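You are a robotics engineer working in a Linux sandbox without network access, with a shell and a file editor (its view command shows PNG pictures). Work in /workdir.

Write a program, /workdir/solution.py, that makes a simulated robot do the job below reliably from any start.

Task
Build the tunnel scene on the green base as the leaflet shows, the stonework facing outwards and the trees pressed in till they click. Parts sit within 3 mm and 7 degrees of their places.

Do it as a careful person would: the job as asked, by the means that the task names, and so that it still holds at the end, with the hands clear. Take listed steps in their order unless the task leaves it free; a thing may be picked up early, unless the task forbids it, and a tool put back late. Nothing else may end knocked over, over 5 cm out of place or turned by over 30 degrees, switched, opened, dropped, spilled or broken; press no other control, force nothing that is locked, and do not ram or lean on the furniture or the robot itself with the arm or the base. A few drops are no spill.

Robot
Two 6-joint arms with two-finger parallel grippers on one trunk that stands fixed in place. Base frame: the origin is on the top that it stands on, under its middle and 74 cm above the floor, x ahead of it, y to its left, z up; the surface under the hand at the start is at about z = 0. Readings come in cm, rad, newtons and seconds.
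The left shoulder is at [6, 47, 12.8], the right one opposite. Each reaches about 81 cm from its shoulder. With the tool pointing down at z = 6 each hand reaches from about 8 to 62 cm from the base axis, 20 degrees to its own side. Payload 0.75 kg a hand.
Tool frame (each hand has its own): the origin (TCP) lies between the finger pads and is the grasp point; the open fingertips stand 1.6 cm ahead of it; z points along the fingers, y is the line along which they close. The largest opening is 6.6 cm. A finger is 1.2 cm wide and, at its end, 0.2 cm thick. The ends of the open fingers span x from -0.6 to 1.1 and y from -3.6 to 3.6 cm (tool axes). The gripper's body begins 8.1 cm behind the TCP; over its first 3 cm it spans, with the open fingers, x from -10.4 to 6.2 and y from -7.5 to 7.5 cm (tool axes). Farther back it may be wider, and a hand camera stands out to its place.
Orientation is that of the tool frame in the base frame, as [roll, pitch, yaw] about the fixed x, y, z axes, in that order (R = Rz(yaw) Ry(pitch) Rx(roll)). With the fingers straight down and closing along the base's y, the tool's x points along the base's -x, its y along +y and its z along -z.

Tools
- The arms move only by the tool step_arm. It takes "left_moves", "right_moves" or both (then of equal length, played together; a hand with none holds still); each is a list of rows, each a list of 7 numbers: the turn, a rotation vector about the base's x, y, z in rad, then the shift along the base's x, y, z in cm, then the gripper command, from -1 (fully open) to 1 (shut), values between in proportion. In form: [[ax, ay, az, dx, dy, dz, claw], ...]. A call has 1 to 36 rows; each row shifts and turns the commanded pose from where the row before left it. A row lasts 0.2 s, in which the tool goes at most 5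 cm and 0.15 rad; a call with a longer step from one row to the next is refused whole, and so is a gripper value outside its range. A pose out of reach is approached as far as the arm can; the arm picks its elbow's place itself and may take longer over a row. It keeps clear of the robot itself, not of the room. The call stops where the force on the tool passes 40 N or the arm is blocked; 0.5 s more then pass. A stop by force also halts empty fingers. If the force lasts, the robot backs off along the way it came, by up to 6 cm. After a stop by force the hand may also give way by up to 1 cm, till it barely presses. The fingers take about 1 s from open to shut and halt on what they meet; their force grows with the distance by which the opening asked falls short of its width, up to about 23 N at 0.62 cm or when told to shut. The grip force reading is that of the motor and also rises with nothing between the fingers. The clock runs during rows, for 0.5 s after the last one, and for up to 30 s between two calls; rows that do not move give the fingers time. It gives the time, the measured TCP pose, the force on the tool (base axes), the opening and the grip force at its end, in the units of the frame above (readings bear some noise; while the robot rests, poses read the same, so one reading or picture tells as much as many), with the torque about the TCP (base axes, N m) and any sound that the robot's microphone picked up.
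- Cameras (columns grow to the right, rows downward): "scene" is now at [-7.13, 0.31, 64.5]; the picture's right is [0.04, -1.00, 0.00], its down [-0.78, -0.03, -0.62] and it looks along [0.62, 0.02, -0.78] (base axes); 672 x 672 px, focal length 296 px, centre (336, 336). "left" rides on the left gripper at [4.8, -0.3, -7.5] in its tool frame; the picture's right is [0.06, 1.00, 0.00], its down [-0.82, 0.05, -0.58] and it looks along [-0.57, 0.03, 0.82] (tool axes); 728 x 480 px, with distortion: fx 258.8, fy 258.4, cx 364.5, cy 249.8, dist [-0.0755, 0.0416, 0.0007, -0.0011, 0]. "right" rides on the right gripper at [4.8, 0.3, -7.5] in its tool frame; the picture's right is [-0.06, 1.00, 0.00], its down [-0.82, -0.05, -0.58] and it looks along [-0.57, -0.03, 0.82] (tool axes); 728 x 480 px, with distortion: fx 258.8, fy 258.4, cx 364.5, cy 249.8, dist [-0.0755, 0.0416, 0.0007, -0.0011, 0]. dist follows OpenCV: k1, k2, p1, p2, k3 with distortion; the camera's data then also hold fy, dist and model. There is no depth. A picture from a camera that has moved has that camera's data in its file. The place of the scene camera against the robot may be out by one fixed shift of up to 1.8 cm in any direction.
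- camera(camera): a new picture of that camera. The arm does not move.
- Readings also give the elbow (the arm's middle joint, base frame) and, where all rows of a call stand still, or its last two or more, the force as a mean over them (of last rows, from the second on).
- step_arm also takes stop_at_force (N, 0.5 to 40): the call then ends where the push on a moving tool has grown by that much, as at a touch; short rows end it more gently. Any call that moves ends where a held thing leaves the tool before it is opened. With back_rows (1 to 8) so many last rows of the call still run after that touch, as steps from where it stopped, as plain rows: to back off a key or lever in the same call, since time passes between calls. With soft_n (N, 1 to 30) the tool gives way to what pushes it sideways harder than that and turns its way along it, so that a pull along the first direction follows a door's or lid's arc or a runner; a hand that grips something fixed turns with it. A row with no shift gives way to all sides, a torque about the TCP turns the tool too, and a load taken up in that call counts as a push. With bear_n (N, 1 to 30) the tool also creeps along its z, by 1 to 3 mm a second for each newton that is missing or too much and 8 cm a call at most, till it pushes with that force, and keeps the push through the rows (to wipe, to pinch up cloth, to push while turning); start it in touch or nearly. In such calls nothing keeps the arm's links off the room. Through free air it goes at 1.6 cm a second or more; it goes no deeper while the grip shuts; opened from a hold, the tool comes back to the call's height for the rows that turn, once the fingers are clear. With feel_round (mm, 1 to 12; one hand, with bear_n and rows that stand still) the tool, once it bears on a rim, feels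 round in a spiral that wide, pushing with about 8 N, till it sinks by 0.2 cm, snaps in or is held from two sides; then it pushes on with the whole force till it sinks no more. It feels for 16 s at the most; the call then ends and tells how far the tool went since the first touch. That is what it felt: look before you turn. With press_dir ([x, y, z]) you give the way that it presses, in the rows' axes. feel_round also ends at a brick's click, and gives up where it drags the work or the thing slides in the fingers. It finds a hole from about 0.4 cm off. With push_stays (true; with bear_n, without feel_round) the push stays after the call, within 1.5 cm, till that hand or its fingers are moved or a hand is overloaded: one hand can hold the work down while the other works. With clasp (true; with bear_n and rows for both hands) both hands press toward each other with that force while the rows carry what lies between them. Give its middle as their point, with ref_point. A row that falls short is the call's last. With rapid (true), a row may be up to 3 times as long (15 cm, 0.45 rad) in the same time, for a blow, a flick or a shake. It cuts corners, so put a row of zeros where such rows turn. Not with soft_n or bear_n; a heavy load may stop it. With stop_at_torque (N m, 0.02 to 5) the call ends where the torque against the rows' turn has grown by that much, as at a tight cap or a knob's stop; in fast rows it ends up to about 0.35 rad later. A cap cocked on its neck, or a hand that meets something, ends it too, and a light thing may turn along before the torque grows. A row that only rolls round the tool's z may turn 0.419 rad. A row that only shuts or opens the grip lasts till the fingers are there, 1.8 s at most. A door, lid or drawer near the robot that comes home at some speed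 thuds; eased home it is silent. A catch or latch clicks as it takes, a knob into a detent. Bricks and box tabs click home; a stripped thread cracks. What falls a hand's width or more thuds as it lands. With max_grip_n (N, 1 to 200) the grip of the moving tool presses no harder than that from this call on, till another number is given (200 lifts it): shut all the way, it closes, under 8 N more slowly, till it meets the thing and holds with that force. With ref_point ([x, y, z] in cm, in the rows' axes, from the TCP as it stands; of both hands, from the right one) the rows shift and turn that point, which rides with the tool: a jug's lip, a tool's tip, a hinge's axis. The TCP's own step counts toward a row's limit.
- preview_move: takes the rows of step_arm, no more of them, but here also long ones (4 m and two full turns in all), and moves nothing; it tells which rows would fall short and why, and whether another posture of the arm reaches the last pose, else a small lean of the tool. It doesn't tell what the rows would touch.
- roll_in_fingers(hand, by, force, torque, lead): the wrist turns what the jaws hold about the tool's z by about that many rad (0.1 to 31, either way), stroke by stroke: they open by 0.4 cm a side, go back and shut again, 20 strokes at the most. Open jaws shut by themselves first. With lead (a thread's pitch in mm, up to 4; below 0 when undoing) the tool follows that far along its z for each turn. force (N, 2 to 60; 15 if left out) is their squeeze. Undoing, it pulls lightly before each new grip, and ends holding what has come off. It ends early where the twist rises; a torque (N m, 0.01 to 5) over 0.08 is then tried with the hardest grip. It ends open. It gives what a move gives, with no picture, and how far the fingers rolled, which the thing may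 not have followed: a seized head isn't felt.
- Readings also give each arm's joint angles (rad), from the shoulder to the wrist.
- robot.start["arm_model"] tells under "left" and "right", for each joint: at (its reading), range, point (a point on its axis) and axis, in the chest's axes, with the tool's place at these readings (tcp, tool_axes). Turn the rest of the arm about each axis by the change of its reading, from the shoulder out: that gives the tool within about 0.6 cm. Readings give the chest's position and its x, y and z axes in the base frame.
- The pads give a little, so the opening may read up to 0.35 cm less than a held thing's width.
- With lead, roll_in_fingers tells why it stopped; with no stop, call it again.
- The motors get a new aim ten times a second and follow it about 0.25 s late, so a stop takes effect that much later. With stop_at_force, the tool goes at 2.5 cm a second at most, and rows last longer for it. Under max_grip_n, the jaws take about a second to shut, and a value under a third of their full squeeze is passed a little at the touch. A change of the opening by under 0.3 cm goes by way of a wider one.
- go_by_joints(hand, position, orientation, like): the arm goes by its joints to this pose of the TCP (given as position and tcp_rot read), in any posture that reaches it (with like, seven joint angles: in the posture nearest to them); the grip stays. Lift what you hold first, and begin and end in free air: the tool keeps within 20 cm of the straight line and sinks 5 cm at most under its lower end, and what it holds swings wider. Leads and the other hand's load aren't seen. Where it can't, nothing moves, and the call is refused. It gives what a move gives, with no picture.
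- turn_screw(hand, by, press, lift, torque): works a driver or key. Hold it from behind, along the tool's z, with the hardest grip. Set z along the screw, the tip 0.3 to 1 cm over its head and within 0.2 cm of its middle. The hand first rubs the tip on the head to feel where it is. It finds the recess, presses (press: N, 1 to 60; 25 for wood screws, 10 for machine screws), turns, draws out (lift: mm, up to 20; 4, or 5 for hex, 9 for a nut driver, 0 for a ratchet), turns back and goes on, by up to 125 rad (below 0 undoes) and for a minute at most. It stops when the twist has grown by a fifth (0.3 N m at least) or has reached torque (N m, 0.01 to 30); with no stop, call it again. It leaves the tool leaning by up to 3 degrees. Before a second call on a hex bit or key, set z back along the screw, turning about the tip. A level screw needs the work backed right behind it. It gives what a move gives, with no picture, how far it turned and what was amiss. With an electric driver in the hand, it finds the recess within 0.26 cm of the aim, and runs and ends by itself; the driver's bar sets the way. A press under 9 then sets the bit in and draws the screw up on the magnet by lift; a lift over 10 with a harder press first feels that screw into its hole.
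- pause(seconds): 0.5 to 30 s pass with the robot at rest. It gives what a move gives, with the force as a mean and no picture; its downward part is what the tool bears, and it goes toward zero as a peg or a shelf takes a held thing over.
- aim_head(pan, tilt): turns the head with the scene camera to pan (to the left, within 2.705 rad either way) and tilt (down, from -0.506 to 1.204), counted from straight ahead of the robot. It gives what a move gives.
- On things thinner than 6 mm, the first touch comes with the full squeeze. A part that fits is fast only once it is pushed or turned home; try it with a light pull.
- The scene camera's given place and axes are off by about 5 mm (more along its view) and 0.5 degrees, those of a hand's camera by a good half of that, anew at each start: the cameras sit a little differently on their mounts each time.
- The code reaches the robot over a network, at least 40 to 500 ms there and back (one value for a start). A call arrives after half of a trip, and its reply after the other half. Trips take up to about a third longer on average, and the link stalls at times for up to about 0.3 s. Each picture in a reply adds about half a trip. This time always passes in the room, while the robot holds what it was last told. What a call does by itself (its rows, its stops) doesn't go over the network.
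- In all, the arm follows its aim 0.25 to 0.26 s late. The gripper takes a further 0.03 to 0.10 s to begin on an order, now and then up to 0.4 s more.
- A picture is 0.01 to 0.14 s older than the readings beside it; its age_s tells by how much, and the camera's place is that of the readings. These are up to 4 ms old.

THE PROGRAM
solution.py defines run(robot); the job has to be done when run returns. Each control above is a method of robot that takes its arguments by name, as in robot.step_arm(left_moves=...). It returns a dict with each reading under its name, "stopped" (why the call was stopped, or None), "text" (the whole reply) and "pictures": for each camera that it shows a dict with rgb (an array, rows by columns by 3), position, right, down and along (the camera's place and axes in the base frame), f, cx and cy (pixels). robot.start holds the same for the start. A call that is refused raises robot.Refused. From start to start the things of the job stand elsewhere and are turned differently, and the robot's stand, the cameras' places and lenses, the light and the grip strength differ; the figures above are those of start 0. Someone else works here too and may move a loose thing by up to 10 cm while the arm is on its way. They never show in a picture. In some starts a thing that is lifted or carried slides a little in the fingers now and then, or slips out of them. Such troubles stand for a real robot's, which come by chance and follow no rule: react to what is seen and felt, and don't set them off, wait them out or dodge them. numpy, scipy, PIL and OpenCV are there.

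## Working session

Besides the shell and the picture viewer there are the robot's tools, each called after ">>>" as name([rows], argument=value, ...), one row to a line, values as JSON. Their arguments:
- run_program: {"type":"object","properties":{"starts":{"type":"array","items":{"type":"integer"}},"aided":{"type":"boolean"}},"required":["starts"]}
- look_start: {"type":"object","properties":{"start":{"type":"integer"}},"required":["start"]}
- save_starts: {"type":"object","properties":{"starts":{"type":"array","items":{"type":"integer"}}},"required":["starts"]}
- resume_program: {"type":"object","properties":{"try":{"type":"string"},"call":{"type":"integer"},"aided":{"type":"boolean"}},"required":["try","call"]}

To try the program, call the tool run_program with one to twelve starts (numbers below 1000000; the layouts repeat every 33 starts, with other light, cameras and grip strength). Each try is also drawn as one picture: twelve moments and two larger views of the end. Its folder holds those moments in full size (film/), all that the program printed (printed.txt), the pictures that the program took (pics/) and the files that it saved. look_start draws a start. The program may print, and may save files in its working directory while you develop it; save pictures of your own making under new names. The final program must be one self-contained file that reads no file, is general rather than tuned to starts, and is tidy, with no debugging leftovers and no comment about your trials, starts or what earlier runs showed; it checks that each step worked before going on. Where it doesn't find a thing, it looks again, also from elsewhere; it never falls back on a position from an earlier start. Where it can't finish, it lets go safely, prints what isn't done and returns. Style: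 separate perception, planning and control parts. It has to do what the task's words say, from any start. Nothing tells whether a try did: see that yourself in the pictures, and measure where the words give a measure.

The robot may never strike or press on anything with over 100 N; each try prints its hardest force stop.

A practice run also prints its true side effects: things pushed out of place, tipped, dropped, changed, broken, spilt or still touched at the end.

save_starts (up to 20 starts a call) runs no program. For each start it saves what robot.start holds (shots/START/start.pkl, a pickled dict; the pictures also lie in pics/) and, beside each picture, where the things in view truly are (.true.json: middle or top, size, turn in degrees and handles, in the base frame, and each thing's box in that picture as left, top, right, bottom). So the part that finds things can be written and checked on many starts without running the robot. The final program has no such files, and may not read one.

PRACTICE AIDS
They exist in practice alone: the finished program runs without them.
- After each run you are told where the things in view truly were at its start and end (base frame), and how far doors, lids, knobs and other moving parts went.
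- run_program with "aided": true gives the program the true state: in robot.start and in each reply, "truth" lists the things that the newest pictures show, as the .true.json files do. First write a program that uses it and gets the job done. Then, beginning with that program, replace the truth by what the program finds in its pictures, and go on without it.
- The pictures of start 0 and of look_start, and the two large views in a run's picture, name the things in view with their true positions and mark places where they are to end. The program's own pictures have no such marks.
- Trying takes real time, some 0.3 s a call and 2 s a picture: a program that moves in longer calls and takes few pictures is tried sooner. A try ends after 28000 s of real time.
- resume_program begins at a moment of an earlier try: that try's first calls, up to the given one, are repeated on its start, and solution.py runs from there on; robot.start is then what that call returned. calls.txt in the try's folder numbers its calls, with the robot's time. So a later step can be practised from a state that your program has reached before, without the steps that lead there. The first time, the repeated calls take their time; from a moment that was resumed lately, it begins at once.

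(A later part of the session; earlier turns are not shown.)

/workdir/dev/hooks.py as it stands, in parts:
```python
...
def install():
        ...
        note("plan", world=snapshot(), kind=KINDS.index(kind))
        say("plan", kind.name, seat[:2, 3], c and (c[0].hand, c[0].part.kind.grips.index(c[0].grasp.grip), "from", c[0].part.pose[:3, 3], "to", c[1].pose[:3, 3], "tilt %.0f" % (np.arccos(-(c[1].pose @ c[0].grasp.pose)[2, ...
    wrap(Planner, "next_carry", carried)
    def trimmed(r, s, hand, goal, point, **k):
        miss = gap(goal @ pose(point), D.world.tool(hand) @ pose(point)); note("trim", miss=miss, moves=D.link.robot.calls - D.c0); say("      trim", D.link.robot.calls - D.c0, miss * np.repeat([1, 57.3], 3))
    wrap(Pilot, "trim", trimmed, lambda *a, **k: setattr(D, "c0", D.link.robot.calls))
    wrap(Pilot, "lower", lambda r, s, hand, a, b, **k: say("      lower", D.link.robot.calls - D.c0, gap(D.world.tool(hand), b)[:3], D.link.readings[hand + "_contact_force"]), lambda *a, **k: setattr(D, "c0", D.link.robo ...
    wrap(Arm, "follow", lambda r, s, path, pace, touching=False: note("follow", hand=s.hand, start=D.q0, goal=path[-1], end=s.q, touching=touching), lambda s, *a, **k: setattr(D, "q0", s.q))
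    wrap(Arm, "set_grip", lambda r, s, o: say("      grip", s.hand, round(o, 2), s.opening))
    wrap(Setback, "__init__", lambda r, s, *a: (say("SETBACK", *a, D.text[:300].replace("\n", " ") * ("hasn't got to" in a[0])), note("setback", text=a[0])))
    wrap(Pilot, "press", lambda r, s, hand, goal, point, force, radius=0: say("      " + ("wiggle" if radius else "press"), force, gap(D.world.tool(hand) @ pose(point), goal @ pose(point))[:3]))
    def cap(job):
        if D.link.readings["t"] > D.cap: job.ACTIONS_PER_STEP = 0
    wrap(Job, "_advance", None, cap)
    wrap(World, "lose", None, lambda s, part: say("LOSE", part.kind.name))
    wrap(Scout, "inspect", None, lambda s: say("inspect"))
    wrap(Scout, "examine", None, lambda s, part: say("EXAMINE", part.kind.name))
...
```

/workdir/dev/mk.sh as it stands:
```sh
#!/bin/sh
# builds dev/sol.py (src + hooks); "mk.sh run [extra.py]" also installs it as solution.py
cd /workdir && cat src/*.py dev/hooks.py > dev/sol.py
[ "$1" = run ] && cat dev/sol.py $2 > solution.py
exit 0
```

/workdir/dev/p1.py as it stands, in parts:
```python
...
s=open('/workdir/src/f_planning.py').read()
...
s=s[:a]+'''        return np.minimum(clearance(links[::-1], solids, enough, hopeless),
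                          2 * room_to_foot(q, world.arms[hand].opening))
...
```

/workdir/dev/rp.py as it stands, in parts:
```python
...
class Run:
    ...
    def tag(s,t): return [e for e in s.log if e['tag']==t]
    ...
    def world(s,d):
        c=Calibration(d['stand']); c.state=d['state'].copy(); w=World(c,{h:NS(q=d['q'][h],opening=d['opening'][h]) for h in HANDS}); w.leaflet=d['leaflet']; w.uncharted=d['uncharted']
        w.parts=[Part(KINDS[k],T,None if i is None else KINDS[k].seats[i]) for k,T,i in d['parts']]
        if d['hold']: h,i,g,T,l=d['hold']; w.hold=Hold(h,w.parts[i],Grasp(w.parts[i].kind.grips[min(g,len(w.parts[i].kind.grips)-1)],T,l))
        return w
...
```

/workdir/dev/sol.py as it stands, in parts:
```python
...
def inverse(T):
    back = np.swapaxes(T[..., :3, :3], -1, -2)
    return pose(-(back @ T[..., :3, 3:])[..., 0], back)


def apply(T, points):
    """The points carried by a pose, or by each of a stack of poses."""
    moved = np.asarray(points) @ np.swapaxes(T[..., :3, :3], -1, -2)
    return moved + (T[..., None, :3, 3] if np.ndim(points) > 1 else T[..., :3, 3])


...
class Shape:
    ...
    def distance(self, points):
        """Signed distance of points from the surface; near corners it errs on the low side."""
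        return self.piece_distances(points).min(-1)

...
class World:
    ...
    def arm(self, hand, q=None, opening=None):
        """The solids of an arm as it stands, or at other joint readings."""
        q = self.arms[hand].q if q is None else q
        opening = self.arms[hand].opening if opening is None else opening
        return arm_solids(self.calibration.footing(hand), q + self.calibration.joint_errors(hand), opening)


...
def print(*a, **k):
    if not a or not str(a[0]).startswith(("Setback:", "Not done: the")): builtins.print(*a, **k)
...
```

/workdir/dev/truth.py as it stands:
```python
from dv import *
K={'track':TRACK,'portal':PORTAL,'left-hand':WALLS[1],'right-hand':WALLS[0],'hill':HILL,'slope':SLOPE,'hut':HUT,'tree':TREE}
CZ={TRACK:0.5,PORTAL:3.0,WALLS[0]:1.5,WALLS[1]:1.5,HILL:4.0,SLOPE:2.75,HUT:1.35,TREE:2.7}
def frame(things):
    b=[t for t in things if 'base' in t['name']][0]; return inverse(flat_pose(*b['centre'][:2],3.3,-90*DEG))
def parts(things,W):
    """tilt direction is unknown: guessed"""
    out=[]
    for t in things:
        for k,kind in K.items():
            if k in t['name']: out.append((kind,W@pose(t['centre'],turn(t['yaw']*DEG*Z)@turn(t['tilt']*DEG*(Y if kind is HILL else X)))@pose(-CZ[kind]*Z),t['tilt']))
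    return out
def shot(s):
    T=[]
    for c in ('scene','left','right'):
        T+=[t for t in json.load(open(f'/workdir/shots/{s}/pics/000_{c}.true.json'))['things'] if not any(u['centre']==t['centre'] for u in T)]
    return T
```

>>> run_program(starts=[208,200,201,202,204,206,207,209,212,214,215,216], aided=true)

```text
start 208: the program ran to its end; ended at 363 s after 166 calls; force stops 0; side effects: tunnel track is still touched; picture: runs/023_start208/film.png
truly, at the start (base frame, cm): scenic base middle [34.1, 4.5, 2.2], turned -90.0 degrees; double track middle [18.2, 4.5, 2.3], turned -90.0 degrees; painted portal middle [43.0, 29.0, 5.3], turned -90.0 degrees; painted left-hand wall middle [33.0, 33.0, 3.8], turned -90.0 degrees; painted right-hand wall middle [33.0, 25.0, 3.8], turned -90.0 degrees; grassy slope middle [9.2, -8.9, 3.5], turned -75.0 degrees; double track middle [18.2, -19.5, 2.3], turned -90.0 degrees; painted portal middle [38.0, 29.0, 5.3], turned -90.0 degrees; painted left-hand wall middle [28.0, 33.0, 3.8], turned -90.0 degrees; painted right-hand wall middle [28.0, 25.0, 3.8], turned -90.0 degrees; grassy slope middle [29.3, -30.6, 4.0], turned 93.0 degrees; hollow hill middle [44.0, -33.8, 5.3], turned -17.0 degrees; lineside hut middle [38.5, -31.0, 1.2], turned 17.0 degrees; model tree middle [17.0, 38.6, 1.8], turned 179.0 degrees; model tree middle [31.2, 40.8, 3.5], turned 34.0 degrees; model tree middle [11.4, 3.5, 3.5], turned -94.0 degrees
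truly, at the end (base frame, cm): scenic base middle [34.1, 4.5, 2.2], turned -90.0 degrees; double track middle [34.2, 11.9, 3.8], turned -90.0 degrees; painted portal middle [43.0, 29.0, 5.3], turned -90.0 degrees; painted left-hand wall middle [33.0, 33.0, 3.8], turned -90.0 degrees; painted right-hand wall middle [33.0, 25.0, 3.8], turned -90.0 degrees; grassy slope middle [9.2, -8.9, 3.5], turned -75.0 degrees; double track middle [18.2, -19.5, 2.3], turned -90.0 degrees; painted portal middle [38.0, 29.0, 5.3], turned -90.0 degrees; painted left-hand wall middle [28.0, 33.0, 3.8], turned -90.0 degrees; painted right-hand wall middle [28.0, 25.0, 3.8], turned -90.0 degrees; grassy slope middle [29.3, -30.6, 4.0], turned 93.0 degrees; hollow hill middle [56.4, -34.1, 2.9], turned -154.0 degrees; lineside hut middle [38.5, -31.0, 1.2], turned 17.0 degrees; model tree middle [16.9, 38.6, 1.7], turned 179.0 degrees; model tree middle [31.2, 40.8, 3.5], turned 34.0 degrees; model tree middle [11.4, 3.5, 3.5], turned -94.0 degrees
elf.builder.put_down(station)
    ~~~~~~~~~~~~~~~~~~~~~^^^^^^^^^
  File "solution.py", line 2133, in put_down
    self.let_go(hold)
    ~~~~~~~~~~~^^^^^^
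  File "solution.py", line 2099, in let_go
    arm.set_grip(opening, rows=4)
    ~~~~~~~~~~~~^^^^^^^^^^^^^^^^^
  File "solution.py", line 2387, in new
    if after: after(r, *a, **k)
              ~~~~~^^^^^^^^^^^^
TypeError: install.<locals>.<lambda>() got an unexpected keyword argument 'rows'

0 setbacks t 363 cpu 52 mem 158 pics 64

start 200: the program ran to its end; ended at 196 s after 87 calls; force stops 0; side effects: tunnel track is still touched; picture: runs/023_start200/film.png
truly, at the start (base frame, cm): scenic base middle [29.1, 4.5, 2.2], turned -90.0 degrees; double track middle [13.2, 4.5, 2.3], turned -90.0 degrees; painted portal middle [38.0, 29.0, 5.3], turned -90.0 degrees; painted left-hand wall middle [28.0, 33.0, 3.8], turned -90.0 degrees; painted right-hand wall middle [28.0, 25.0, 3.8], turned -90.0 degrees; grassy slope middle [21.5, -16.0, 4.6], turned -90.0 degrees; double track middle [13.2, -19.5, 2.3], turned -90.0 degrees; painted portal middle [33.0, 29.0, 5.3], turned -90.0 degrees; painted left-hand wall middle [23.0, 33.0, 3.8], turned -90.0 degrees; painted right-hand wall middle [23.0, 25.0, 3.8], turned -90.0 degrees; grassy slope middle [25.3, -33.8, 3.5], turned -76.0 degrees; hollow hill middle [31.7, -23.2, 5.9], turned 173.0 degrees; lineside hut middle [4.4, -16.6, 1.4], turned -92.0 degrees; model tree middle [46.7, 31.7, 3.5], turned 110.0 degrees; model tree middle [29.2, 42.0, 3.5], turned 88.0 degrees; model tree middle [4.0, 27.6, 3.5], turned -95.0 degrees
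truly, at the end (base frame, cm): scenic base middle [29.1, 4.5, 2.2], turned -90.0 degrees; double track middle [29.1, 11.9, 3.6], turned -90.0 degrees; painted portal middle [38.0, 29.0, 5.3], turned -90.0 degrees; painted left-hand wall middle [28.0, 33.0, 3.8], turned -90.0 degrees; painted right-hand wall middle [28.0, 25.0, 3.8], turned -90.0 degrees; grassy slope middle [21.5, -16.0, 4.6], turned -90.0 degrees; double track middle [13.2, -19.5, 2.3], turned -90.0 degrees; painted portal middle [33.0, 29.0, 5.3], turned -90.0 degrees; painted left-hand wall middle [23.0, 33.0, 3.8], turned -90.0 degrees; painted right-hand wall middle [23.0, 25.0, 3.8], turned -90.0 degrees; grassy slope middle [25.3, -33.8, 3.5], turned -76.0 degrees; hollow hill middle [31.7, -23.2, 5.9], turned 173.0 degrees; lineside hut middle [4.4, -16.6, 1.4], turned -92.0 degrees; model tree middle [29.2, 42.0, 3.5], turned 88.0 degrees; model tree middle [4.0, 27.6, 3.5], turned -95.0 degrees; scenery work board middle [25.5, 4.5, 1.2], turned -90.0 degrees
elf.builder.put_down(station)
    ~~~~~~~~~~~~~~~~~~~~~^^^^^^^^^
  File "solution.py", line 2133, in put_down
    self.let_go(hold)
    ~~~~~~~~~~~^^^^^^
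  File "solution.py", line 2099, in let_go
    arm.set_grip(opening, rows=4)
    ~~~~~~~~~~~~^^^^^^^^^^^^^^^^^
  File "solution.py", line 2387, in new
    if after: after(r, *a, **k)
              ~~~~~^^^^^^^^^^^^
TypeError: install.<locals>.<lambda>() got an unexpected keyword argument 'rows'

0 setbacks t 196 cpu 26 mem 153 pics 34

start 201: the program ran to its end; ended at 433 s after 176 calls; force stops 0; side effects: tunnel track is still touched; picture: runs/023_start201/film.png
truly, at the start (base frame, cm): scenic base middle [34.1, 9.5, 2.2], turned -90.0 degrees; double track middle [18.2, 9.5, 2.3], turned -90.0 degrees; painted portal middle [43.0, 34.0, 5.3], turned -90.0 degrees; painted left-hand wall middle [33.0, 38.0, 3.8], turned -90.0 degrees; painted right-hand wall middle [33.0, 30.0, 3.8], turned -90.0 degrees; grassy slope middle [11.0, -2.4, 3.5], turned -15.0 degrees; double track middle [18.2, -14.5, 2.3], turned -90.0 degrees; painted portal middle [38.0, 34.0, 5.3], turned -90.0 degrees; painted left-hand wall middle [28.0, 38.0, 3.8], turned -90.0 degrees; painted right-hand wall middle [28.0, 30.0, 3.8], turned -90.0 degrees; grassy slope middle [29.8, -23.1, 4.6], turned 77.0 degrees; hollow hill middle [35.4, -12.8, 5.9], turned -171.0 degrees; lineside hut middle [44.1, -22.3, 2.5], turned -12.0 degrees; model tree middle [6.9, 32.5, 1.3], turned -15.0 degrees; model tree middle [12.2, 16.7, 3.5], turned 72.0 degrees; model tree middle [16.3, 22.5, 2.4], turned 157.0 degrees
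truly, at the end (base frame, cm): scenic base middle [34.1, 9.5, 2.2], turned -90.0 degrees; double track middle [34.0, 16.9, 3.9], turned -90.0 degrees; painted portal middle [43.0, 34.0, 5.3], turned -90.0 degrees; painted left-hand wall middle [33.0, 38.0, 3.8], turned -90.0 degrees; painted right-hand wall middle [33.0, 30.0, 3.8], turned -90.0 degrees; grassy slope middle [11.0, -2.4, 3.5], turned -15.0 degrees; double track middle [18.2, -14.5, 2.3], turned -90.0 degrees; painted portal middle [38.0, 34.0, 5.3], turned -90.0 degrees; painted left-hand wall middle [28.0, 38.0, 3.8], turned -90.0 degrees; painted right-hand wall middle [28.0, 30.0, 3.8], turned -90.0 degrees; grassy slope middle [29.8, -23.1, 4.6], turned 77.0 degrees; hollow hill middle [38.0, -18.1, 5.9], turned -170.0 degrees; lineside hut middle [44.1, -22.3, 2.5], turned -12.0 degrees; model tree middle [6.9, 32.5, 1.3], turned -15.0 degrees; model tree middle [12.2, 16.7, 3.5], turned 72.0 degrees; model tree middle [16.7, 22.3, 2.4], turned 157.0 degrees
elf.builder.put_down(station)
    ~~~~~~~~~~~~~~~~~~~~~^^^^^^^^^
  File "solution.py", line 2133, in put_down
    self.let_go(hold)
    ~~~~~~~~~~~^^^^^^
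  File "solution.py", line 2099, in let_go
    arm.set_grip(opening, rows=4)
    ~~~~~~~~~~~~^^^^^^^^^^^^^^^^^
  File "solution.py", line 2387, in new
    if after: after(r, *a, **k)
              ~~~~~^^^^^^^^^^^^
TypeError: install.<locals>.<lambda>() got an unexpected keyword argument 'rows'

0 setbacks t 433 cpu 66 mem 164 pics 74

start 202: the program ran to its end; ended at 216 s after 92 calls; force stops 0; side effects: tunnel track is still touched; picture: runs/023_start202/film.png
truly, at the start (base frame, cm): scenic base middle [34.1, -0.5, 2.2], turned -90.0 degrees; double track middle [18.2, -0.5, 2.3], turned -90.0 degrees; painted portal middle [43.0, 24.0, 5.3], turned -90.0 degrees; painted left-hand wall middle [33.0, 28.0, 3.8], turned -90.0 degrees; painted right-hand wall middle [33.0, 20.0, 3.8], turned -90.0 degrees; grassy slope middle [26.5, -21.0, 4.6], turned -90.0 degrees; double track middle [18.2, -24.5, 2.3], turned -90.0 degrees; painted portal middle [38.0, 24.0, 5.3], turned -90.0 degrees; painted left-hand wall middle [28.0, 28.0, 3.8], turned -90.0 degrees; painted right-hand wall middle [28.0, 20.0, 3.8], turned -90.0 degrees; grassy slope middle [39.7, -36.8, 3.7], turned -34.0 degrees; hollow hill middle [39.4, -20.4, 5.9], turned -84.0 degrees; lineside hut middle [29.9, -37.1, 1.4], turned 88.0 degrees; model tree middle [13.3, 21.5, 3.5], turned -46.0 degrees; model tree middle [49.0, 31.7, 3.5], turned -20.0 degrees; model tree middle [20.5, 38.6, 3.5], turned -119.0 degrees
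truly, at the end (base frame, cm): scenic base middle [34.1, -0.5, 2.2], turned -90.0 degrees; double track middle [34.0, 7.1, 3.8], turned -90.0 degrees; painted portal middle [43.0, 24.0, 5.3], turned -90.0 degrees; painted left-hand wall middle [33.0, 28.0, 3.8], turned -90.0 degrees; painted right-hand wall middle [33.0, 20.0, 3.8], turned -90.0 degrees; grassy slope middle [26.5, -21.0, 4.6], turned -90.0 degrees; double track middle [18.2, -24.5, 2.3], turned -90.0 degrees; painted portal middle [38.0, 24.0, 5.3], turned -90.0 degrees; painted left-hand wall middle [28.0, 28.0, 3.8], turned -90.0 degrees; painted right-hand wall middle [28.0, 20.0, 3.8], turned -90.0 degrees; grassy slope middle [39.7, -36.8, 3.7], turned -34.0 degrees; hollow hill middle [39.4, -20.4, 5.9], turned -84.0 degrees; lineside hut middle [29.9, -37.1, 1.4], turned 88.0 degrees; model tree middle [13.3, 21.5, 3.5], turned -46.0 degrees; model tree middle [20.5, 38.6, 3.5], turned -119.0 degrees; scenery work board middle [30.5, -0.5, 1.2], turned -90.0 degrees
elf.builder.put_down(station)
    ~~~~~~~~~~~~~~~~~~~~~^^^^^^^^^
  File "solution.py", line 2133, in put_down
    self.let_go(hold)
    ~~~~~~~~~~~^^^^^^
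  File "solution.py", line 2099, in let_go
    arm.set_grip(opening, rows=4)
    ~~~~~~~~~~~~^^^^^^^^^^^^^^^^^
  File "solution.py", line 2387, in new
    if after: after(r, *a, **k)
              ~~~~~^^^^^^^^^^^^
TypeError: install.<locals>.<lambda>() got an unexpected keyword argument 'rows'

0 setbacks t 216 cpu 24 mem 150 pics 36

start 204: the program ran to its end; ended at 339 s after 122 calls; force stops 0; side effects: tunnel track is still touched; picture: runs/023_start204/film.png
truly, at the start (base frame, cm): scenic base middle [34.1, 4.5, 2.2], turned -90.0 degrees; double track middle [18.2, 4.5, 2.3], turned -90.0 degrees; painted portal middle [43.0, 29.0, 5.3], turned -90.0 degrees; painted left-hand wall middle [33.0, 33.0, 3.8], turned -90.0 degrees; painted right-hand wall middle [33.0, 25.0, 3.8], turned -90.0 degrees; grassy slope middle [26.5, -16.0, 4.6], turned -90.0 degrees; double track middle [18.2, -19.5, 2.3], turned -90.0 degrees; painted portal middle [38.0, 29.0, 5.3], turned -90.0 degrees; painted left-hand wall middle [28.0, 33.0, 3.8], turned -90.0 degrees; painted right-hand wall middle [28.0, 25.0, 3.8], turned -90.0 degrees; grassy slope middle [48.8, -25.0, 3.7], turned -23.0 degrees; hollow hill middle [39.0, -16.5, 5.9], turned -90.0 degrees; lineside hut middle [33.4, -28.0, 2.5], turned -20.0 degrees; model tree middle [12.4, 8.4, 3.5], turned 86.0 degrees; model tree middle [14.2, 19.5, 1.5], turned 41.0 degrees; model tree middle [9.1, 20.7, 3.5], turned -46.0 degrees
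truly, at the end (base frame, cm): scenic base middle [34.1, 4.5, 2.2], turned -90.0 degrees; double track middle [34.1, 12.0, 3.7], turned -90.0 degrees; painted portal middle [43.0, 29.0, 5.3], turned -90.0 degrees; painted left-hand wall middle [33.0, 33.0, 3.8], turned -90.0 degrees; painted right-hand wall middle [33.0, 25.0, 3.8], turned -90.0 degrees; grassy slope middle [26.5, -16.0, 4.6], turned -90.0 degrees; double track middle [18.2, -19.5, 2.3], turned -90.0 degrees; painted portal middle [38.0, 29.0, 5.3], turned -90.0 degrees; painted left-hand wall middle [28.0, 33.0, 3.8], turned -90.0 degrees; painted right-hand wall middle [28.0, 25.0, 3.8], turned -90.0 degrees; grassy slope middle [48.8, -25.0, 3.7], turned -23.0 degrees; hollow hill middle [39.0, -16.5, 5.9], turned -90.0 degrees; lineside hut middle [33.4, -28.0, 2.5], turned -20.0 degrees; model tree middle [12.4, 8.4, 3.5], turned 86.0 degrees; model tree middle [14.2, 19.5, 1.5], turned 41.0 degrees; model tree middle [9.1, 20.7, 3.5], turned -46.0 degrees
elf.builder.put_down(station)
    ~~~~~~~~~~~~~~~~~~~~~^^^^^^^^^
  File "solution.py", line 2133, in put_down
    self.let_go(hold)
    ~~~~~~~~~~~^^^^^^
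  File "solution.py", line 2099, in let_go
    arm.set_grip(opening, rows=4)
    ~~~~~~~~~~~~^^^^^^^^^^^^^^^^^
  File "solution.py", line 2387, in new
    if after: after(r, *a, **k)
              ~~~~~^^^^^^^^^^^^
TypeError: install.<locals>.<lambda>() got an unexpected keyword argument 'rows'

0 setbacks t 339 cpu 44 mem 153 pics 49

start 206: the program ran to its end; ended at 217 s after 95 calls; force stops 0; side effects: tunnel track is still touched; picture: runs/023_start206/film.png
truly, at the start (base frame, cm): scenic base middle [34.1, -0.5, 2.2], turned -90.0 degrees; double track middle [18.2, -0.5, 2.3], turned -90.0 degrees; painted portal middle [43.0, 24.0, 5.3], turned -90.0 degrees; painted left-hand wall middle [33.0, 28.0, 3.8], turned -90.0 degrees; painted right-hand wall middle [33.0, 20.0, 3.8], turned -90.0 degrees; grassy slope middle [29.6, -38.7, 3.5], turned -94.0 degrees; double track middle [18.2, -24.5, 2.3], turned -90.0 degrees; painted portal middle [38.0, 24.0, 5.3], turned -90.0 degrees; painted left-hand wall middle [28.0, 28.0, 3.8], turned -90.0 degrees; painted right-hand wall middle [28.0, 20.0, 3.8], turned -90.0 degrees; grassy slope middle [37.7, -37.8, 3.5], turned -134.0 degrees; hollow hill middle [49.9, -33.9, 4.8], turned 10.0 degrees; lineside hut middle [35.5, -22.1, 2.5], turned 15.0 degrees; model tree middle [10.6, 17.6, 3.5], turned -70.0 degrees; model tree middle [10.1, -4.2, 3.5], turned -17.0 degrees; model tree middle [17.0, 13.8, 2.4], turned 106.0 degrees
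truly, at the end (base frame, cm): scenic base middle [34.1, -0.5, 2.2], turned -90.0 degrees; double track middle [34.1, 6.9, 3.7], turned -90.0 degrees; painted portal middle [43.0, 24.0, 5.3], turned -90.0 degrees; painted left-hand wall middle [33.0, 28.0, 3.8], turned -90.0 degrees; painted right-hand wall middle [33.0, 20.0, 3.8], turned -90.0 degrees; grassy slope middle [29.6, -38.7, 3.5], turned -94.0 degrees; double track middle [18.2, -24.5, 2.3], turned -90.0 degrees; painted portal middle [38.0, 24.0, 5.3], turned -90.0 degrees; painted left-hand wall middle [28.0, 28.0, 3.8], turned -90.0 degrees; painted right-hand wall middle [28.0, 20.0, 3.8], turned -90.0 degrees; grassy slope middle [37.7, -37.8, 3.5], turned -134.0 degrees; hollow hill middle [49.9, -33.9, 4.8], turned 10.0 degrees; lineside hut middle [35.5, -22.1, 2.5], turned 15.0 degrees; model tree middle [10.6, 17.6, 3.5], turned -70.0 degrees; model tree middle [10.1, -4.2, 3.5], turned -17.0 degrees; model tree middle [17.1, 13.3, 2.4], turned 106.0 degrees
elf.builder.put_down(station)
    ~~~~~~~~~~~~~~~~~~~~~^^^^^^^^^
  File "solution.py", line 2133, in put_down
    self.let_go(hold)
    ~~~~~~~~~~~^^^^^^
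  File "solution.py", line 2099, in let_go
    arm.set_grip(opening, rows=4)
    ~~~~~~~~~~~~^^^^^^^^^^^^^^^^^
  File "solution.py", line 2387, in new
    if after: after(r, *a, **k)
              ~~~~~^^^^^^^^^^^^
TypeError: install.<locals>.<lambda>() got an unexpected keyword argument 'rows'

0 setbacks t 217 cpu 25 mem 154 pics 36

start 207: the program ran to its end; ended at 258 s after 114 calls; force stops 0; side effects: tunnel track is still touched; picture: runs/023_start207/film.png
truly, at the start (base frame, cm): scenic base middle [34.1, 4.5, 2.2], turned -90.0 degrees; double track middle [18.2, 4.5, 2.3], turned -90.0 degrees; painted portal middle [43.0, 29.0, 5.3], turned -90.0 degrees; painted left-hand wall middle [33.0, 33.0, 3.8], turned -90.0 degrees; painted right-hand wall middle [33.0, 25.0, 3.8], turned -90.0 degrees; grassy slope middle [26.8, -28.8, 4.6], turned 8.0 degrees; double track middle [18.2, -19.5, 2.3], turned -90.0 degrees; painted portal middle [38.0, 29.0, 5.3], turned -90.0 degrees; painted left-hand wall middle [28.0, 33.0, 3.8], turned -90.0 degrees; painted right-hand wall middle [28.0, 25.0, 3.8], turned -90.0 degrees; grassy slope middle [11.1, -25.6, 3.5], turned 94.0 degrees; hollow hill middle [47.3, -28.3, 4.8], turned -26.0 degrees; lineside hut middle [40.0, -17.8, 2.5], turned 169.0 degrees; model tree middle [17.5, 38.9, 3.5], turned -46.0 degrees; model tree middle [35.1, 52.5, 1.3], turned -153.0 degrees; model tree middle [13.8, 16.2, 3.5], turned -178.0 degrees
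truly, at the end (base frame, cm): scenic base middle [34.1, 4.5, 2.2], turned -90.0 degrees; double track middle [34.1, 11.9, 3.6], turned -90.0 degrees; painted portal middle [43.0, 29.0, 5.3], turned -90.0 degrees; painted left-hand wall middle [33.0, 33.0, 3.8], turned -90.0 degrees; painted right-hand wall middle [33.0, 25.0, 3.8], turned -90.0 degrees; grassy slope middle [26.8, -28.8, 4.6], turned 8.0 degrees; double track middle [18.2, -19.5, 2.3], turned -90.0 degrees; painted portal middle [38.0, 29.0, 5.3], turned -90.0 degrees; painted left-hand wall middle [28.0, 33.0, 3.8], turned -90.0 degrees; painted right-hand wall middle [28.0, 25.0, 3.8], turned -90.0 degrees; grassy slope middle [11.1, -25.6, 3.5], turned 94.0 degrees; hollow hill middle [47.3, -28.3, 4.8], turned -26.0 degrees; lineside hut middle [40.0, -17.8, 2.5], turned 169.0 degrees; model tree middle [17.5, 38.9, 3.5], turned -46.0 degrees; model tree middle [35.1, 52.5, 1.3], turned -153.0 degrees; model tree middle [13.8, 16.2, 3.5], turned -178.0 degrees
elf.builder.put_down(station)
    ~~~~~~~~~~~~~~~~~~~~~^^^^^^^^^
  File "solution.py", line 2133, in put_down
    self.let_go(hold)
    ~~~~~~~~~~~^^^^^^
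  File "solution.py", line 2099, in let_go
    arm.set_grip(opening, rows=4)
    ~~~~~~~~~~~~^^^^^^^^^^^^^^^^^
  File "solution.py", line 2387, in new
    if after: after(r, *a, **k)
              ~~~~~^^^^^^^^^^^^
TypeError: install.<locals>.<lambda>() got an unexpected keyword argument 'rows'

0 setbacks t 258 cpu 36 mem 151 pics 42

start 209: the program ran to its end; ended at 234 s after 105 calls; force stops 0; side effects: tunnel track is still touched; picture: runs/023_start209/film.png
truly, at the start (base frame, cm): scenic base middle [39.1, 4.5, 2.2], turned -90.0 degrees; double track middle [23.2, 4.5, 2.3], turned -90.0 degrees; painted portal middle [48.0, 29.0, 5.3], turned -90.0 degrees; painted left-hand wall middle [38.0, 33.0, 3.8], turned -90.0 degrees; painted right-hand wall middle [38.0, 25.0, 3.8], turned -90.0 degrees; grassy slope middle [37.2, -16.4, 4.6], turned 70.0 degrees; double track middle [23.2, -19.5, 2.3], turned -90.0 degrees; painted portal middle [43.0, 29.0, 5.3], turned -90.0 degrees; painted left-hand wall middle [33.0, 33.0, 3.8], turned -90.0 degrees; painted right-hand wall middle [33.0, 25.0, 3.8], turned -90.0 degrees; grassy slope middle [13.7, -12.3, 3.5], turned -171.0 degrees; hollow hill middle [48.9, -29.5, 5.3], turned 2.0 degrees; lineside hut middle [40.3, -33.5, 1.4], turned -54.0 degrees; model tree middle [26.1, 38.5, 3.5], turned 135.0 degrees; model tree middle [40.3, 40.6, 3.5], turned -135.0 degrees; model tree middle [21.1, 18.4, 2.4], turned 143.0 degrees
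truly, at the end (base frame, cm): scenic base middle [39.1, 4.5, 2.2], turned -90.0 degrees; double track middle [39.2, 11.9, 3.7], turned -90.0 degrees; painted portal middle [48.0, 29.0, 5.3], turned -90.0 degrees; painted left-hand wall middle [38.0, 33.0, 3.8], turned -90.0 degrees; painted right-hand wall middle [38.0, 25.0, 3.8], turned -90.0 degrees; grassy slope middle [37.2, -16.4, 4.6], turned 70.0 degrees; double track middle [23.2, -19.5, 2.3], turned -90.0 degrees; painted portal middle [43.0, 29.0, 5.3], turned -90.0 degrees; painted left-hand wall middle [33.0, 33.0, 3.8], turned -90.0 degrees; painted right-hand wall middle [33.0, 25.0, 3.8], turned -90.0 degrees; grassy slope middle [13.7, -12.3, 3.5], turned -171.0 degrees; hollow hill middle [48.9, -29.5, 5.3], turned 2.0 degrees; lineside hut middle [40.3, -33.5, 1.4], turned -54.0 degrees; model tree middle [26.1, 38.5, 3.5], turned 135.0 degrees; model tree middle [40.3, 40.6, 3.5], turned -135.0 degrees; model tree middle [21.5, 18.1, 2.4], turned 143.0 degrees
elf.builder.put_down(station)
    ~~~~~~~~~~~~~~~~~~~~~^^^^^^^^^
  File "solution.py", line 2133, in put_down
    self.let_go(hold)
    ~~~~~~~~~~~^^^^^^
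  File "solution.py", line 2099, in let_go
    arm.set_grip(opening, rows=4)
    ~~~~~~~~~~~~^^^^^^^^^^^^^^^^^
  File "solution.py", line 2387, in new
    if after: after(r, *a, **k)
              ~~~~~^^^^^^^^^^^^
TypeError: install.<locals>.<lambda>() got an unexpected keyword argument 'rows'

0 setbacks t 234 cpu 29 mem 152 pics 42

start 212: the program ran to its end; ended at 202 s after 97 calls; force stops 0; side effects: tunnel track is still touched; picture: runs/023_start212/film.png
truly, at the start (base frame, cm): scenic base middle [39.1, -0.5, 2.2], turned -90.0 degrees; double track middle [23.2, -0.5, 2.3], turned -90.0 degrees; painted portal middle [48.0, 24.0, 5.3], turned -90.0 degrees; painted left-hand wall middle [38.0, 28.0, 3.8], turned -90.0 degrees; painted right-hand wall middle [38.0, 20.0, 3.8], turned -90.0 degrees; grassy slope middle [47.4, -21.8, 4.6], turned 3.0 degrees; double track middle [23.2, -24.5, 2.3], turned -90.0 degrees; painted portal middle [43.0, 24.0, 5.3], turned -90.0 degrees; painted left-hand wall middle [33.0, 28.0, 3.8], turned -90.0 degrees; painted right-hand wall middle [33.0, 20.0, 3.8], turned -90.0 degrees; grassy slope middle [37.0, -30.1, 4.6], turned -81.0 degrees; hollow hill middle [53.2, -36.3, 4.9], turned 176.0 degrees; lineside hut middle [15.3, -24.6, 1.4], turned -131.0 degrees; model tree middle [39.5, 37.1, 3.5], turned -150.0 degrees; model tree middle [20.1, 33.2, 3.5], turned 46.0 degrees; model tree middle [19.0, 16.6, 3.5], turned -98.0 degrees
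truly, at the end (base frame, cm): scenic base middle [39.1, -0.5, 2.2], turned -90.0 degrees; double track middle [39.2, 6.9, 3.8], turned -90.0 degrees; painted portal middle [48.0, 24.0, 5.3], turned -90.0 degrees; painted left-hand wall middle [38.0, 28.0, 3.8], turned -90.0 degrees; painted right-hand wall middle [38.0, 20.0, 3.8], turned -90.0 degrees; grassy slope middle [47.4, -21.8, 4.6], turned 3.0 degrees; double track middle [23.2, -24.5, 2.3], turned -90.0 degrees; painted portal middle [43.0, 24.0, 5.3], turned -90.0 degrees; painted left-hand wall middle [33.0, 28.0, 3.8], turned -90.0 degrees; painted right-hand wall middle [33.0, 20.0, 3.8], turned -90.0 degrees; grassy slope middle [37.0, -30.1, 4.6], turned -81.0 degrees; hollow hill middle [53.2, -36.3, 4.9], turned 176.0 degrees; lineside hut middle [15.3, -24.6, 1.4], turned -131.0 degrees; model tree middle [39.5, 37.1, 3.5], turned -150.0 degrees; model tree middle [20.1, 33.2, 3.5], turned 46.0 degrees; model tree middle [19.0, 16.6, 3.5], turned -98.0 degrees
elf.builder.put_down(station)
    ~~~~~~~~~~~~~~~~~~~~~^^^^^^^^^
  File "solution.py", line 2133, in put_down
    self.let_go(hold)
    ~~~~~~~~~~~^^^^^^
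  File "solution.py", line 2099, in let_go
    arm.set_grip(opening, rows=4)
    ~~~~~~~~~~~~^^^^^^^^^^^^^^^^^
  File "solution.py", line 2387, in new
    if after: after(r, *a, **k)
              ~~~~~^^^^^^^^^^^^
TypeError: install.<locals>.<lambda>() got an unexpected keyword argument 'rows'

1 setbacks t 202 cpu 22 mem 152 pics 36

start 214: the program ran to its end; ended at 197 s after 90 calls; force stops 0; side effects: tunnel track is still touched; picture: runs/023_start214/film.png
truly, at the start (base frame, cm): scenic base middle [39.1, 9.5, 2.2], turned -90.0 degrees; double track middle [23.2, 9.5, 2.3], turned -90.0 degrees; painted portal middle [48.0, 34.0, 5.3], turned -90.0 degrees; painted left-hand wall middle [38.0, 38.0, 3.8], turned -90.0 degrees; painted right-hand wall middle [38.0, 30.0, 3.8], turned -90.0 degrees; grassy slope middle [33.1, -11.6, 4.6], turned 21.0 degrees; double track middle [23.2, -14.5, 2.3], turned -90.0 degrees; painted portal middle [43.0, 34.0, 5.3], turned -90.0 degrees; painted left-hand wall middle [33.0, 38.0, 3.8], turned -90.0 degrees; painted right-hand wall middle [33.0, 30.0, 3.8], turned -90.0 degrees; grassy slope middle [45.9, -28.0, 3.5], turned -168.0 degrees; hollow hill middle [44.0, -11.5, 5.9], turned -90.0 degrees; lineside hut middle [41.5, -19.8, 2.5], turned 36.0 degrees; model tree middle [43.5, 43.4, 3.5], turned 122.0 degrees; model tree middle [15.1, 36.0, 3.5], turned -148.0 degrees; model tree middle [24.2, 22.7, 2.4], turned -66.0 degrees
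truly, at the end (base frame, cm): scenic base middle [39.1, 9.5, 2.2], turned -90.0 degrees; double track middle [39.2, 16.9, 3.9], turned -90.0 degrees; painted portal middle [48.0, 34.0, 5.3], turned -90.0 degrees; painted left-hand wall middle [38.0, 38.0, 3.8], turned -90.0 degrees; painted right-hand wall middle [38.0, 30.0, 3.8], turned -90.0 degrees; grassy slope middle [33.1, -11.6, 4.6], turned 21.0 degrees; double track middle [23.2, -14.5, 2.3], turned -90.0 degrees; painted portal middle [43.0, 34.0, 5.3], turned -90.0 degrees; painted left-hand wall middle [33.0, 38.0, 3.8], turned -90.0 degrees; painted right-hand wall middle [33.0, 30.0, 3.8], turned -90.0 degrees; grassy slope middle [45.9, -28.0, 3.5], turned -168.0 degrees; hollow hill middle [44.0, -11.5, 5.9], turned -90.0 degrees; lineside hut middle [41.5, -19.8, 2.5], turned 36.0 degrees; model tree middle [43.5, 43.4, 3.5], turned 122.0 degrees; model tree middle [15.1, 36.0, 3.5], turned -148.0 degrees; model tree middle [24.4, 22.3, 2.4], turned -66.0 degrees
elf.builder.put_down(station)
    ~~~~~~~~~~~~~~~~~~~~~^^^^^^^^^
  File "solution.py", line 2133, in put_down
    self.let_go(hold)
    ~~~~~~~~~~~^^^^^^
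  File "solution.py", line 2099, in let_go
    arm.set_grip(opening, rows=4)
    ~~~~~~~~~~~~^^^^^^^^^^^^^^^^^
  File "solution.py", line 2387, in new
    if after: after(r, *a, **k)
              ~~~~~^^^^^^^^^^^^
TypeError: install.<locals>.<lambda>() got an unexpected keyword argument 'rows'

0 setbacks t 197 cpu 26 mem 153 pics 34

start 215: the program ran to its end; ended at 180 s after 86 calls; force stops 0; side effects: tunnel track is still touched; picture: runs/023_start215/film.png
truly, at the start (base frame, cm): scenic base middle [39.1, -0.5, 2.2], turned -90.0 degrees; double track middle [23.2, -0.5, 2.3], turned -90.0 degrees; painted portal middle [48.0, 24.0, 5.3], turned -90.0 degrees; painted left-hand wall middle [38.0, 28.0, 3.8], turned -90.0 degrees; painted right-hand wall middle [38.0, 20.0, 3.8], turned -90.0 degrees; grassy slope middle [15.4, -30.0, 3.5], turned 6.0 degrees; double track middle [23.2, -24.5, 2.3], turned -90.0 degrees; painted portal middle [43.0, 24.0, 5.3], turned -90.0 degrees; painted left-hand wall middle [33.0, 28.0, 3.8], turned -90.0 degrees; painted right-hand wall middle [33.0, 20.0, 3.8], turned -90.0 degrees; grassy slope middle [14.2, -15.2, 3.5], turned -103.0 degrees; hollow hill middle [47.2, -28.8, 5.9], turned 154.0 degrees; lineside hut middle [38.8, -33.3, 2.5], turned -36.0 degrees; model tree middle [23.1, 36.8, 3.5], turned -85.0 degrees; model tree middle [13.3, 12.2, 3.5], turned 27.0 degrees; model tree middle [19.2, 31.6, 3.5], turned -3.0 degrees
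truly, at the end (base frame, cm): scenic base middle [39.1, -0.5, 2.2], turned -90.0 degrees; double track middle [39.0, 7.0, 3.8], turned -90.0 degrees; painted portal middle [48.0, 24.0, 5.3], turned -90.0 degrees; painted left-hand wall middle [38.0, 28.0, 3.8], turned -90.0 degrees; painted right-hand wall middle [38.0, 20.0, 3.8], turned -90.0 degrees; grassy slope middle [15.4, -30.0, 3.5], turned 6.0 degrees; double track middle [23.2, -24.5, 2.3], turned -90.0 degrees; painted portal middle [43.0, 24.0, 5.3], turned -90.0 degrees; painted left-hand wall middle [33.0, 28.0, 3.8], turned -90.0 degrees; painted right-hand wall middle [33.0, 20.0, 3.8], turned -90.0 degrees; grassy slope middle [14.2, -15.2, 3.5], turned -103.0 degrees; hollow hill middle [47.2, -28.8, 5.9], turned 154.0 degrees; lineside hut middle [38.8, -33.3, 2.5], turned -36.0 degrees; model tree middle [23.1, 36.8, 3.5], turned -85.0 degrees; model tree middle [13.3, 12.2, 3.5], turned 27.0 degrees; model tree middle [19.2, 31.6, 3.5], turned -3.0 degrees
elf.builder.put_down(station)
    ~~~~~~~~~~~~~~~~~~~~~^^^^^^^^^
  File "solution.py", line 2133, in put_down
    self.let_go(hold)
    ~~~~~~~~~~~^^^^^^
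  File "solution.py", line 2099, in let_go
    arm.set_grip(opening, rows=4)
    ~~~~~~~~~~~~^^^^^^^^^^^^^^^^^
  File "solution.py", line 2387, in new
    if after: after(r, *a, **k)
              ~~~~~^^^^^^^^^^^^
TypeError: install.<locals>.<lambda>() got an unexpected keyword argument 'rows'

0 setbacks t 180 cpu 25 mem 150 pics 34

start 216: the program ran to its end; ended at 218 s after 99 calls; force stops 0; side effects: tunnel track is still touched; picture: runs/023_start216/film.png
truly, at the start (base frame, cm): scenic base middle [29.1, -0.5, 2.2], turned -90.0 degrees; double track middle [13.2, -0.5, 2.3], turned -90.0 degrees; painted portal middle [38.0, 24.0, 5.3], turned -90.0 degrees; painted left-hand wall middle [28.0, 28.0, 3.8], turned -90.0 degrees; painted right-hand wall middle [28.0, 20.0, 3.8], turned -90.0 degrees; grassy slope middle [31.4, -37.3, 3.7], turned 128.0 degrees; double track middle [13.2, -24.5, 2.3], turned -90.0 degrees; painted portal middle [33.0, 24.0, 5.3], turned -90.0 degrees; painted left-hand wall middle [23.0, 28.0, 3.8], turned -90.0 degrees; painted right-hand wall middle [23.0, 20.0, 3.8], turned -90.0 degrees; grassy slope middle [32.4, -23.2, 4.6], turned -29.0 degrees; hollow hill middle [43.1, -35.9, 5.3], turned 20.0 degrees; lineside hut middle [6.8, -16.1, 1.4], turned -126.0 degrees; model tree middle [4.9, 8.4, 3.5], turned 168.0 degrees; model tree middle [16.3, 36.3, 3.5], turned 22.0 degrees; model tree middle [7.2, 15.6, 3.5], turned -17.0 degrees
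truly, at the end (base frame, cm): scenic base middle [29.1, -0.5, 2.2], turned -90.0 degrees; double track middle [13.2, -0.5, 2.3], turned -90.0 degrees; painted portal middle [38.0, 24.0, 5.3], turned -90.0 degrees; painted left-hand wall middle [28.0, 28.0, 3.8], turned -90.0 degrees; painted right-hand wall middle [28.0, 20.0, 3.8], turned -90.0 degrees; grassy slope middle [31.4, -37.3, 3.7], turned 128.0 degrees; double track middle [29.1, 6.8, 3.7], turned 90.0 degrees; painted portal middle [33.0, 24.0, 5.3], turned -90.0 degrees; painted left-hand wall middle [23.0, 28.0, 3.8], turned -90.0 degrees; painted right-hand wall middle [23.0, 20.0, 3.8], turned -90.0 degrees; grassy slope middle [32.4, -23.2, 4.6], turned -29.0 degrees; hollow hill middle [43.1, -35.9, 5.3], turned 20.0 degrees; lineside hut middle [6.8, -16.1, 1.4], turned -126.0 degrees; model tree middle [4.9, 8.4, 3.5], turned 168.0 degrees; scenery work board middle [25.5, -0.5, 1.2], turned -90.0 degrees; tunnel leaflet middle [53.5, -1.7, 13.3], turned -89.0 degrees
elf.builder.put_down(station)
    ~~~~~~~~~~~~~~~~~~~~~^^^^^^^^^
  File "solution.py", line 2133, in put_down
    self.let_go(hold)
    ~~~~~~~~~~~^^^^^^
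  File "solution.py", line 2099, in let_go
    arm.set_grip(opening, rows=4)
    ~~~~~~~~~~~~^^^^^^^^^^^^^^^^^
  File "solution.py", line 2387, in new
    if after: after(r, *a, **k)
              ~~~~~^^^^^^^^^^^^
TypeError: install.<locals>.<lambda>() got an unexpected keyword argument 'rows'

0 setbacks t 218 cpu 26 mem 152 pics 36
```

```bash
cd /workdir/dev && sed -i 's/lambda r, s, o: say("      grip"/lambda r, s, o, **k: say("      grip"/' hooks.py && ./mk.sh run && cat t56.py; ./py t56.py 023_208 hill 0 400 | cut -c1-200 | head; ./py t56.py 023_201 hill 0 440 | cut -c1-200| head -8; grep -v " pic \|found\|trim" ../runs/023_start208/trace.txt | cut -c1-170 | tail -32;  grep "plan" ../runs/023_start201/trace.txt | cut -c1-170
```

```text
"""t56.py run name t0 t1: truth track of things by name (changes only), relative to true base"""
from rp import *
R=Run(sys.argv[1]); last={}
for n,e in R.cam.items():
    if not float(sys.argv[3])<=e['t']<=float(sys.argv[4]): continue
    T=e['reply'].get('truth',[]); b=[t for t in T if 'base' in t['name']]
    if not b: continue
    W=inverse(flat_pose(*b[0]['centre'][:2],3.3,b[0]['yaw']*DEG))
    for t in T:
        if sys.argv[2] in t['name']:
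            c=apply(W,t['centre']); key=tuple(np.round(c[:2]/6.8+.0)+np.sign(c[:2].round())); v=(*c.round(2),t['yaw'],t['tilt'])
            if key not in last or abs(np.subtract(v,last[key])*(1,1,1,.03,.05)).max()>.06: print('t%.0f'%e['t'],n,np.array(v)); last[key]=v
t6 1 [ 38.3   9.9   2.  -17.    7. ]
t60 14 [  38.6   22.3   -0.4 -154.    90. ]
t6 1 [  22.3    1.3    2.6 -171.     0. ]
t77 16 [  27.6    3.9    2.6 -170.     0. ]
   65 discover [39.85 12.59 -0.54] [14, 15, 13]
   74 discover [ 24.73 -17.85   1.4 ] [16, 17, 13]
   85 discover [ 13.32 -25.05   0.22] [18, 19, 13]
   96 discover [34.61 -5.18 -0.46] [20, 21, 13]
  111 discover [ -0.68 -12.24   1.26] [22, 23, 13]
  120 discover [  0.17 -18.97   0.05] [24, 25, 13]
  133 discover [-27.87  14.69  -1.79] [26, 27, 13]
  140 discover [-21.12  -1.08   0.36] [28, 29, 13]
  150 discover [-35.25 -17.2   -2.14] [30, 31, 13]
  160 discover [ -6.31 -11.62   0.45] [32, 33, 13]
  169 discover [-38.96  -0.48  -2.33] [34, 35, 13]
  187 discover [53.7  19.06 -2.76] [37, 38, 13]
  208 discover [41.61 24.37 -2.04] [40, 41, 13]
  220 discover [36.96 18.76 -1.12] [43, 44, 13]
  255 discover [44.98 24.66 -2.26] [48, 49, 13]
  266 discover [37.22 18.56 -1.56] [51, 52, 13]
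  275 discover [39.39 27.47 -2.12] [53, 54, 13]
  311 plan track [-7.45  0.  ] ('left', 0, 'from', array([  0.01, -15.92,  -1.53]), 'to', array([-7.45,  0.  , -0.29]), 'tilt 0', 'call', 133)
  313       grip left 6.48 6.59
  317    measure track [60] agr 0.90 sup 0.95 spill 0.00 pat 0.61 ext 236 [ 0.    0.03 -0.01  0.36 -0.21 -0.04]
  328       grip left 0 4.9
  338    measure track [61, 62] agr 0.72 sup 0.93 spill 0.11 pat 0.91 ext 384 [-0.03  0.02  0.1  -0.02  0.16  0.03]
  350       lower 2 [0.09 0.08 0.05] [-0.1, 1.5, -1.4]
  350    measure track [63, 64] agr 0.75 sup 0.92 spill 0.10 pat 1.04 ext 406 [-0.03 -0.01 -0.01  0.03 -0.32  0.01]
  397 plan track [-7.45  0.  ] ('left', 0, 'from', array([  0.02, -15.83,  -1.57]), 'to', array([-7.44, -0.  , -0.29]), 'tilt 0', 'call', 157)
```

```bash
cd /workdir/dev && cat > t64.py <<'E'
"""t64.py run name t0 t1: when a thing moved (truth), and least distance of the arms to its old middle in each move"""
from rp import *
np.set_printoptions(precision=1,suppress=True)
R=Run(sys.argv[1]); w=R.world(R.tag('placed')[-1]['world']); t0,t1=map(float,sys.argv[3:5])
c0=[apply(R.W,t['centre']) for t in R.log[0]['reply']['truth'] if sys.argv[2] in t['name']][0]
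for e in R.log:
    if not t0<=e['t']<=t1: continue
    if e['tag']=='follow':
        q=np.linspace(e['start'],e['end'],20); A=w.arm(e['hand'],q,6.6)
        print('t%.0f'%e['t'],e['hand'],'%.1f'%min(s.distance(apply(inverse(T),c0[None])[:,0]).min() for s,T in A),end='; ')
    if e['tag']=='call' and e['name']=='camera':
        print('pic',e['n'],[apply(R.W,t['centre']) for t in e['reply'].get('truth',[]) if sys.argv[2] in t['name']])
E
./py t64.py 023_208 hill 40 70;  ./py t64.py 023_201 hill 45 80; grep "found\|discover" ../runs/023_start208/trace.txt | cut -c1-150 | sed -n '1,3p;24,40p'; grep -c discover ../runs/023_start201/trace.txt;  grep "found" ../runs/023_start201/trace.txt | cut -c1-150 | tail -3
```

```text
t41 right 17.9; pic 9 [array([38.3,  9.9,  2. ])]
t44 right 23.6; pic 10 [array([38.3,  9.9,  2. ])]
t48 right 17.1; pic 11 [array([38.3,  9.9,  2. ])]
t53 right 17.6; pic 12 [array([38.3,  9.9,  2. ])]
t57 right 15.5; pic 13 [array([38.3,  9.9,  2. ])]
t60 right 8.5; pic 14 [array([38.6, 22.3, -0.4])]
t65 right 6.6; pic 15 [array([38.6, 22.3, -0.4])]
t45 right 8.8; pic 10 [array([22.3,  1.3,  2.6])]
t50 right 8.8; pic 11 [array([22.3,  1.3,  2.6])]
t54 right 9.5; pic 12 [array([22.3,  1.3,  2.6])]
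t58 right 9.0; pic 13 [array([22.3,  1.3,  2.6])]
t64 right 12.5; pic 14 [array([22.3,  1.3,  2.6])]
t69 right 14.3; pic 15 [array([22.3,  1.3,  2.6])]
t77 right 7.4; pic 16 [array([27.6,  3.9,  2.6])]
   65 discover [39.85 12.59 -0.54] [14, 15, 13]
   65    found hut [34.21  4.09 -2.19] [57.65 78.95 83.42] agr 0.80 sup 0.81 spill 0.15 pat 1.00 ext 140
   74 discover [ 24.73 -17.85   1.4 ] [16, 17, 13]
  169 discover [-38.96  -0.48  -2.33] [34, 35, 13]
  169    found tree [-36.35  -2.86  -2.47] [  0.46   0.54 -27.02] agr 0.83 sup 0.70 spill 0.00 pat 1.00 ext 88
  187 discover [53.7  19.06 -2.76] [37, 38, 13]
  208 discover [41.61 24.37 -2.04] [40, 41, 13]
  220 discover [36.96 18.76 -1.12] [43, 44, 13]
  255 discover [44.98 24.66 -2.26] [48, 49, 13]
  266 discover [37.22 18.56 -1.56] [51, 52, 13]
  275 discover [39.39 27.47 -2.12] [53, 54, 13]
22
  182    found hut [31.85  9.99 -2.17] [-0.85 -0.41 77.64] agr 0.73 sup 0.71 spill 0.23 pat 1.00 ext 133
  201    found tree [-10.36 -18.4   -0.93] [-108.34   -1.98   98.97] agr 0.79 sup 0.67 spill 0.00 pat 1.00 ext 124
  252    found slope [32.66 -4.27 -1.43] [ -0.88  -0.49 166.53] agr 0.74 sup 0.86 spill 0.00 pat 1.00 ext 240
```

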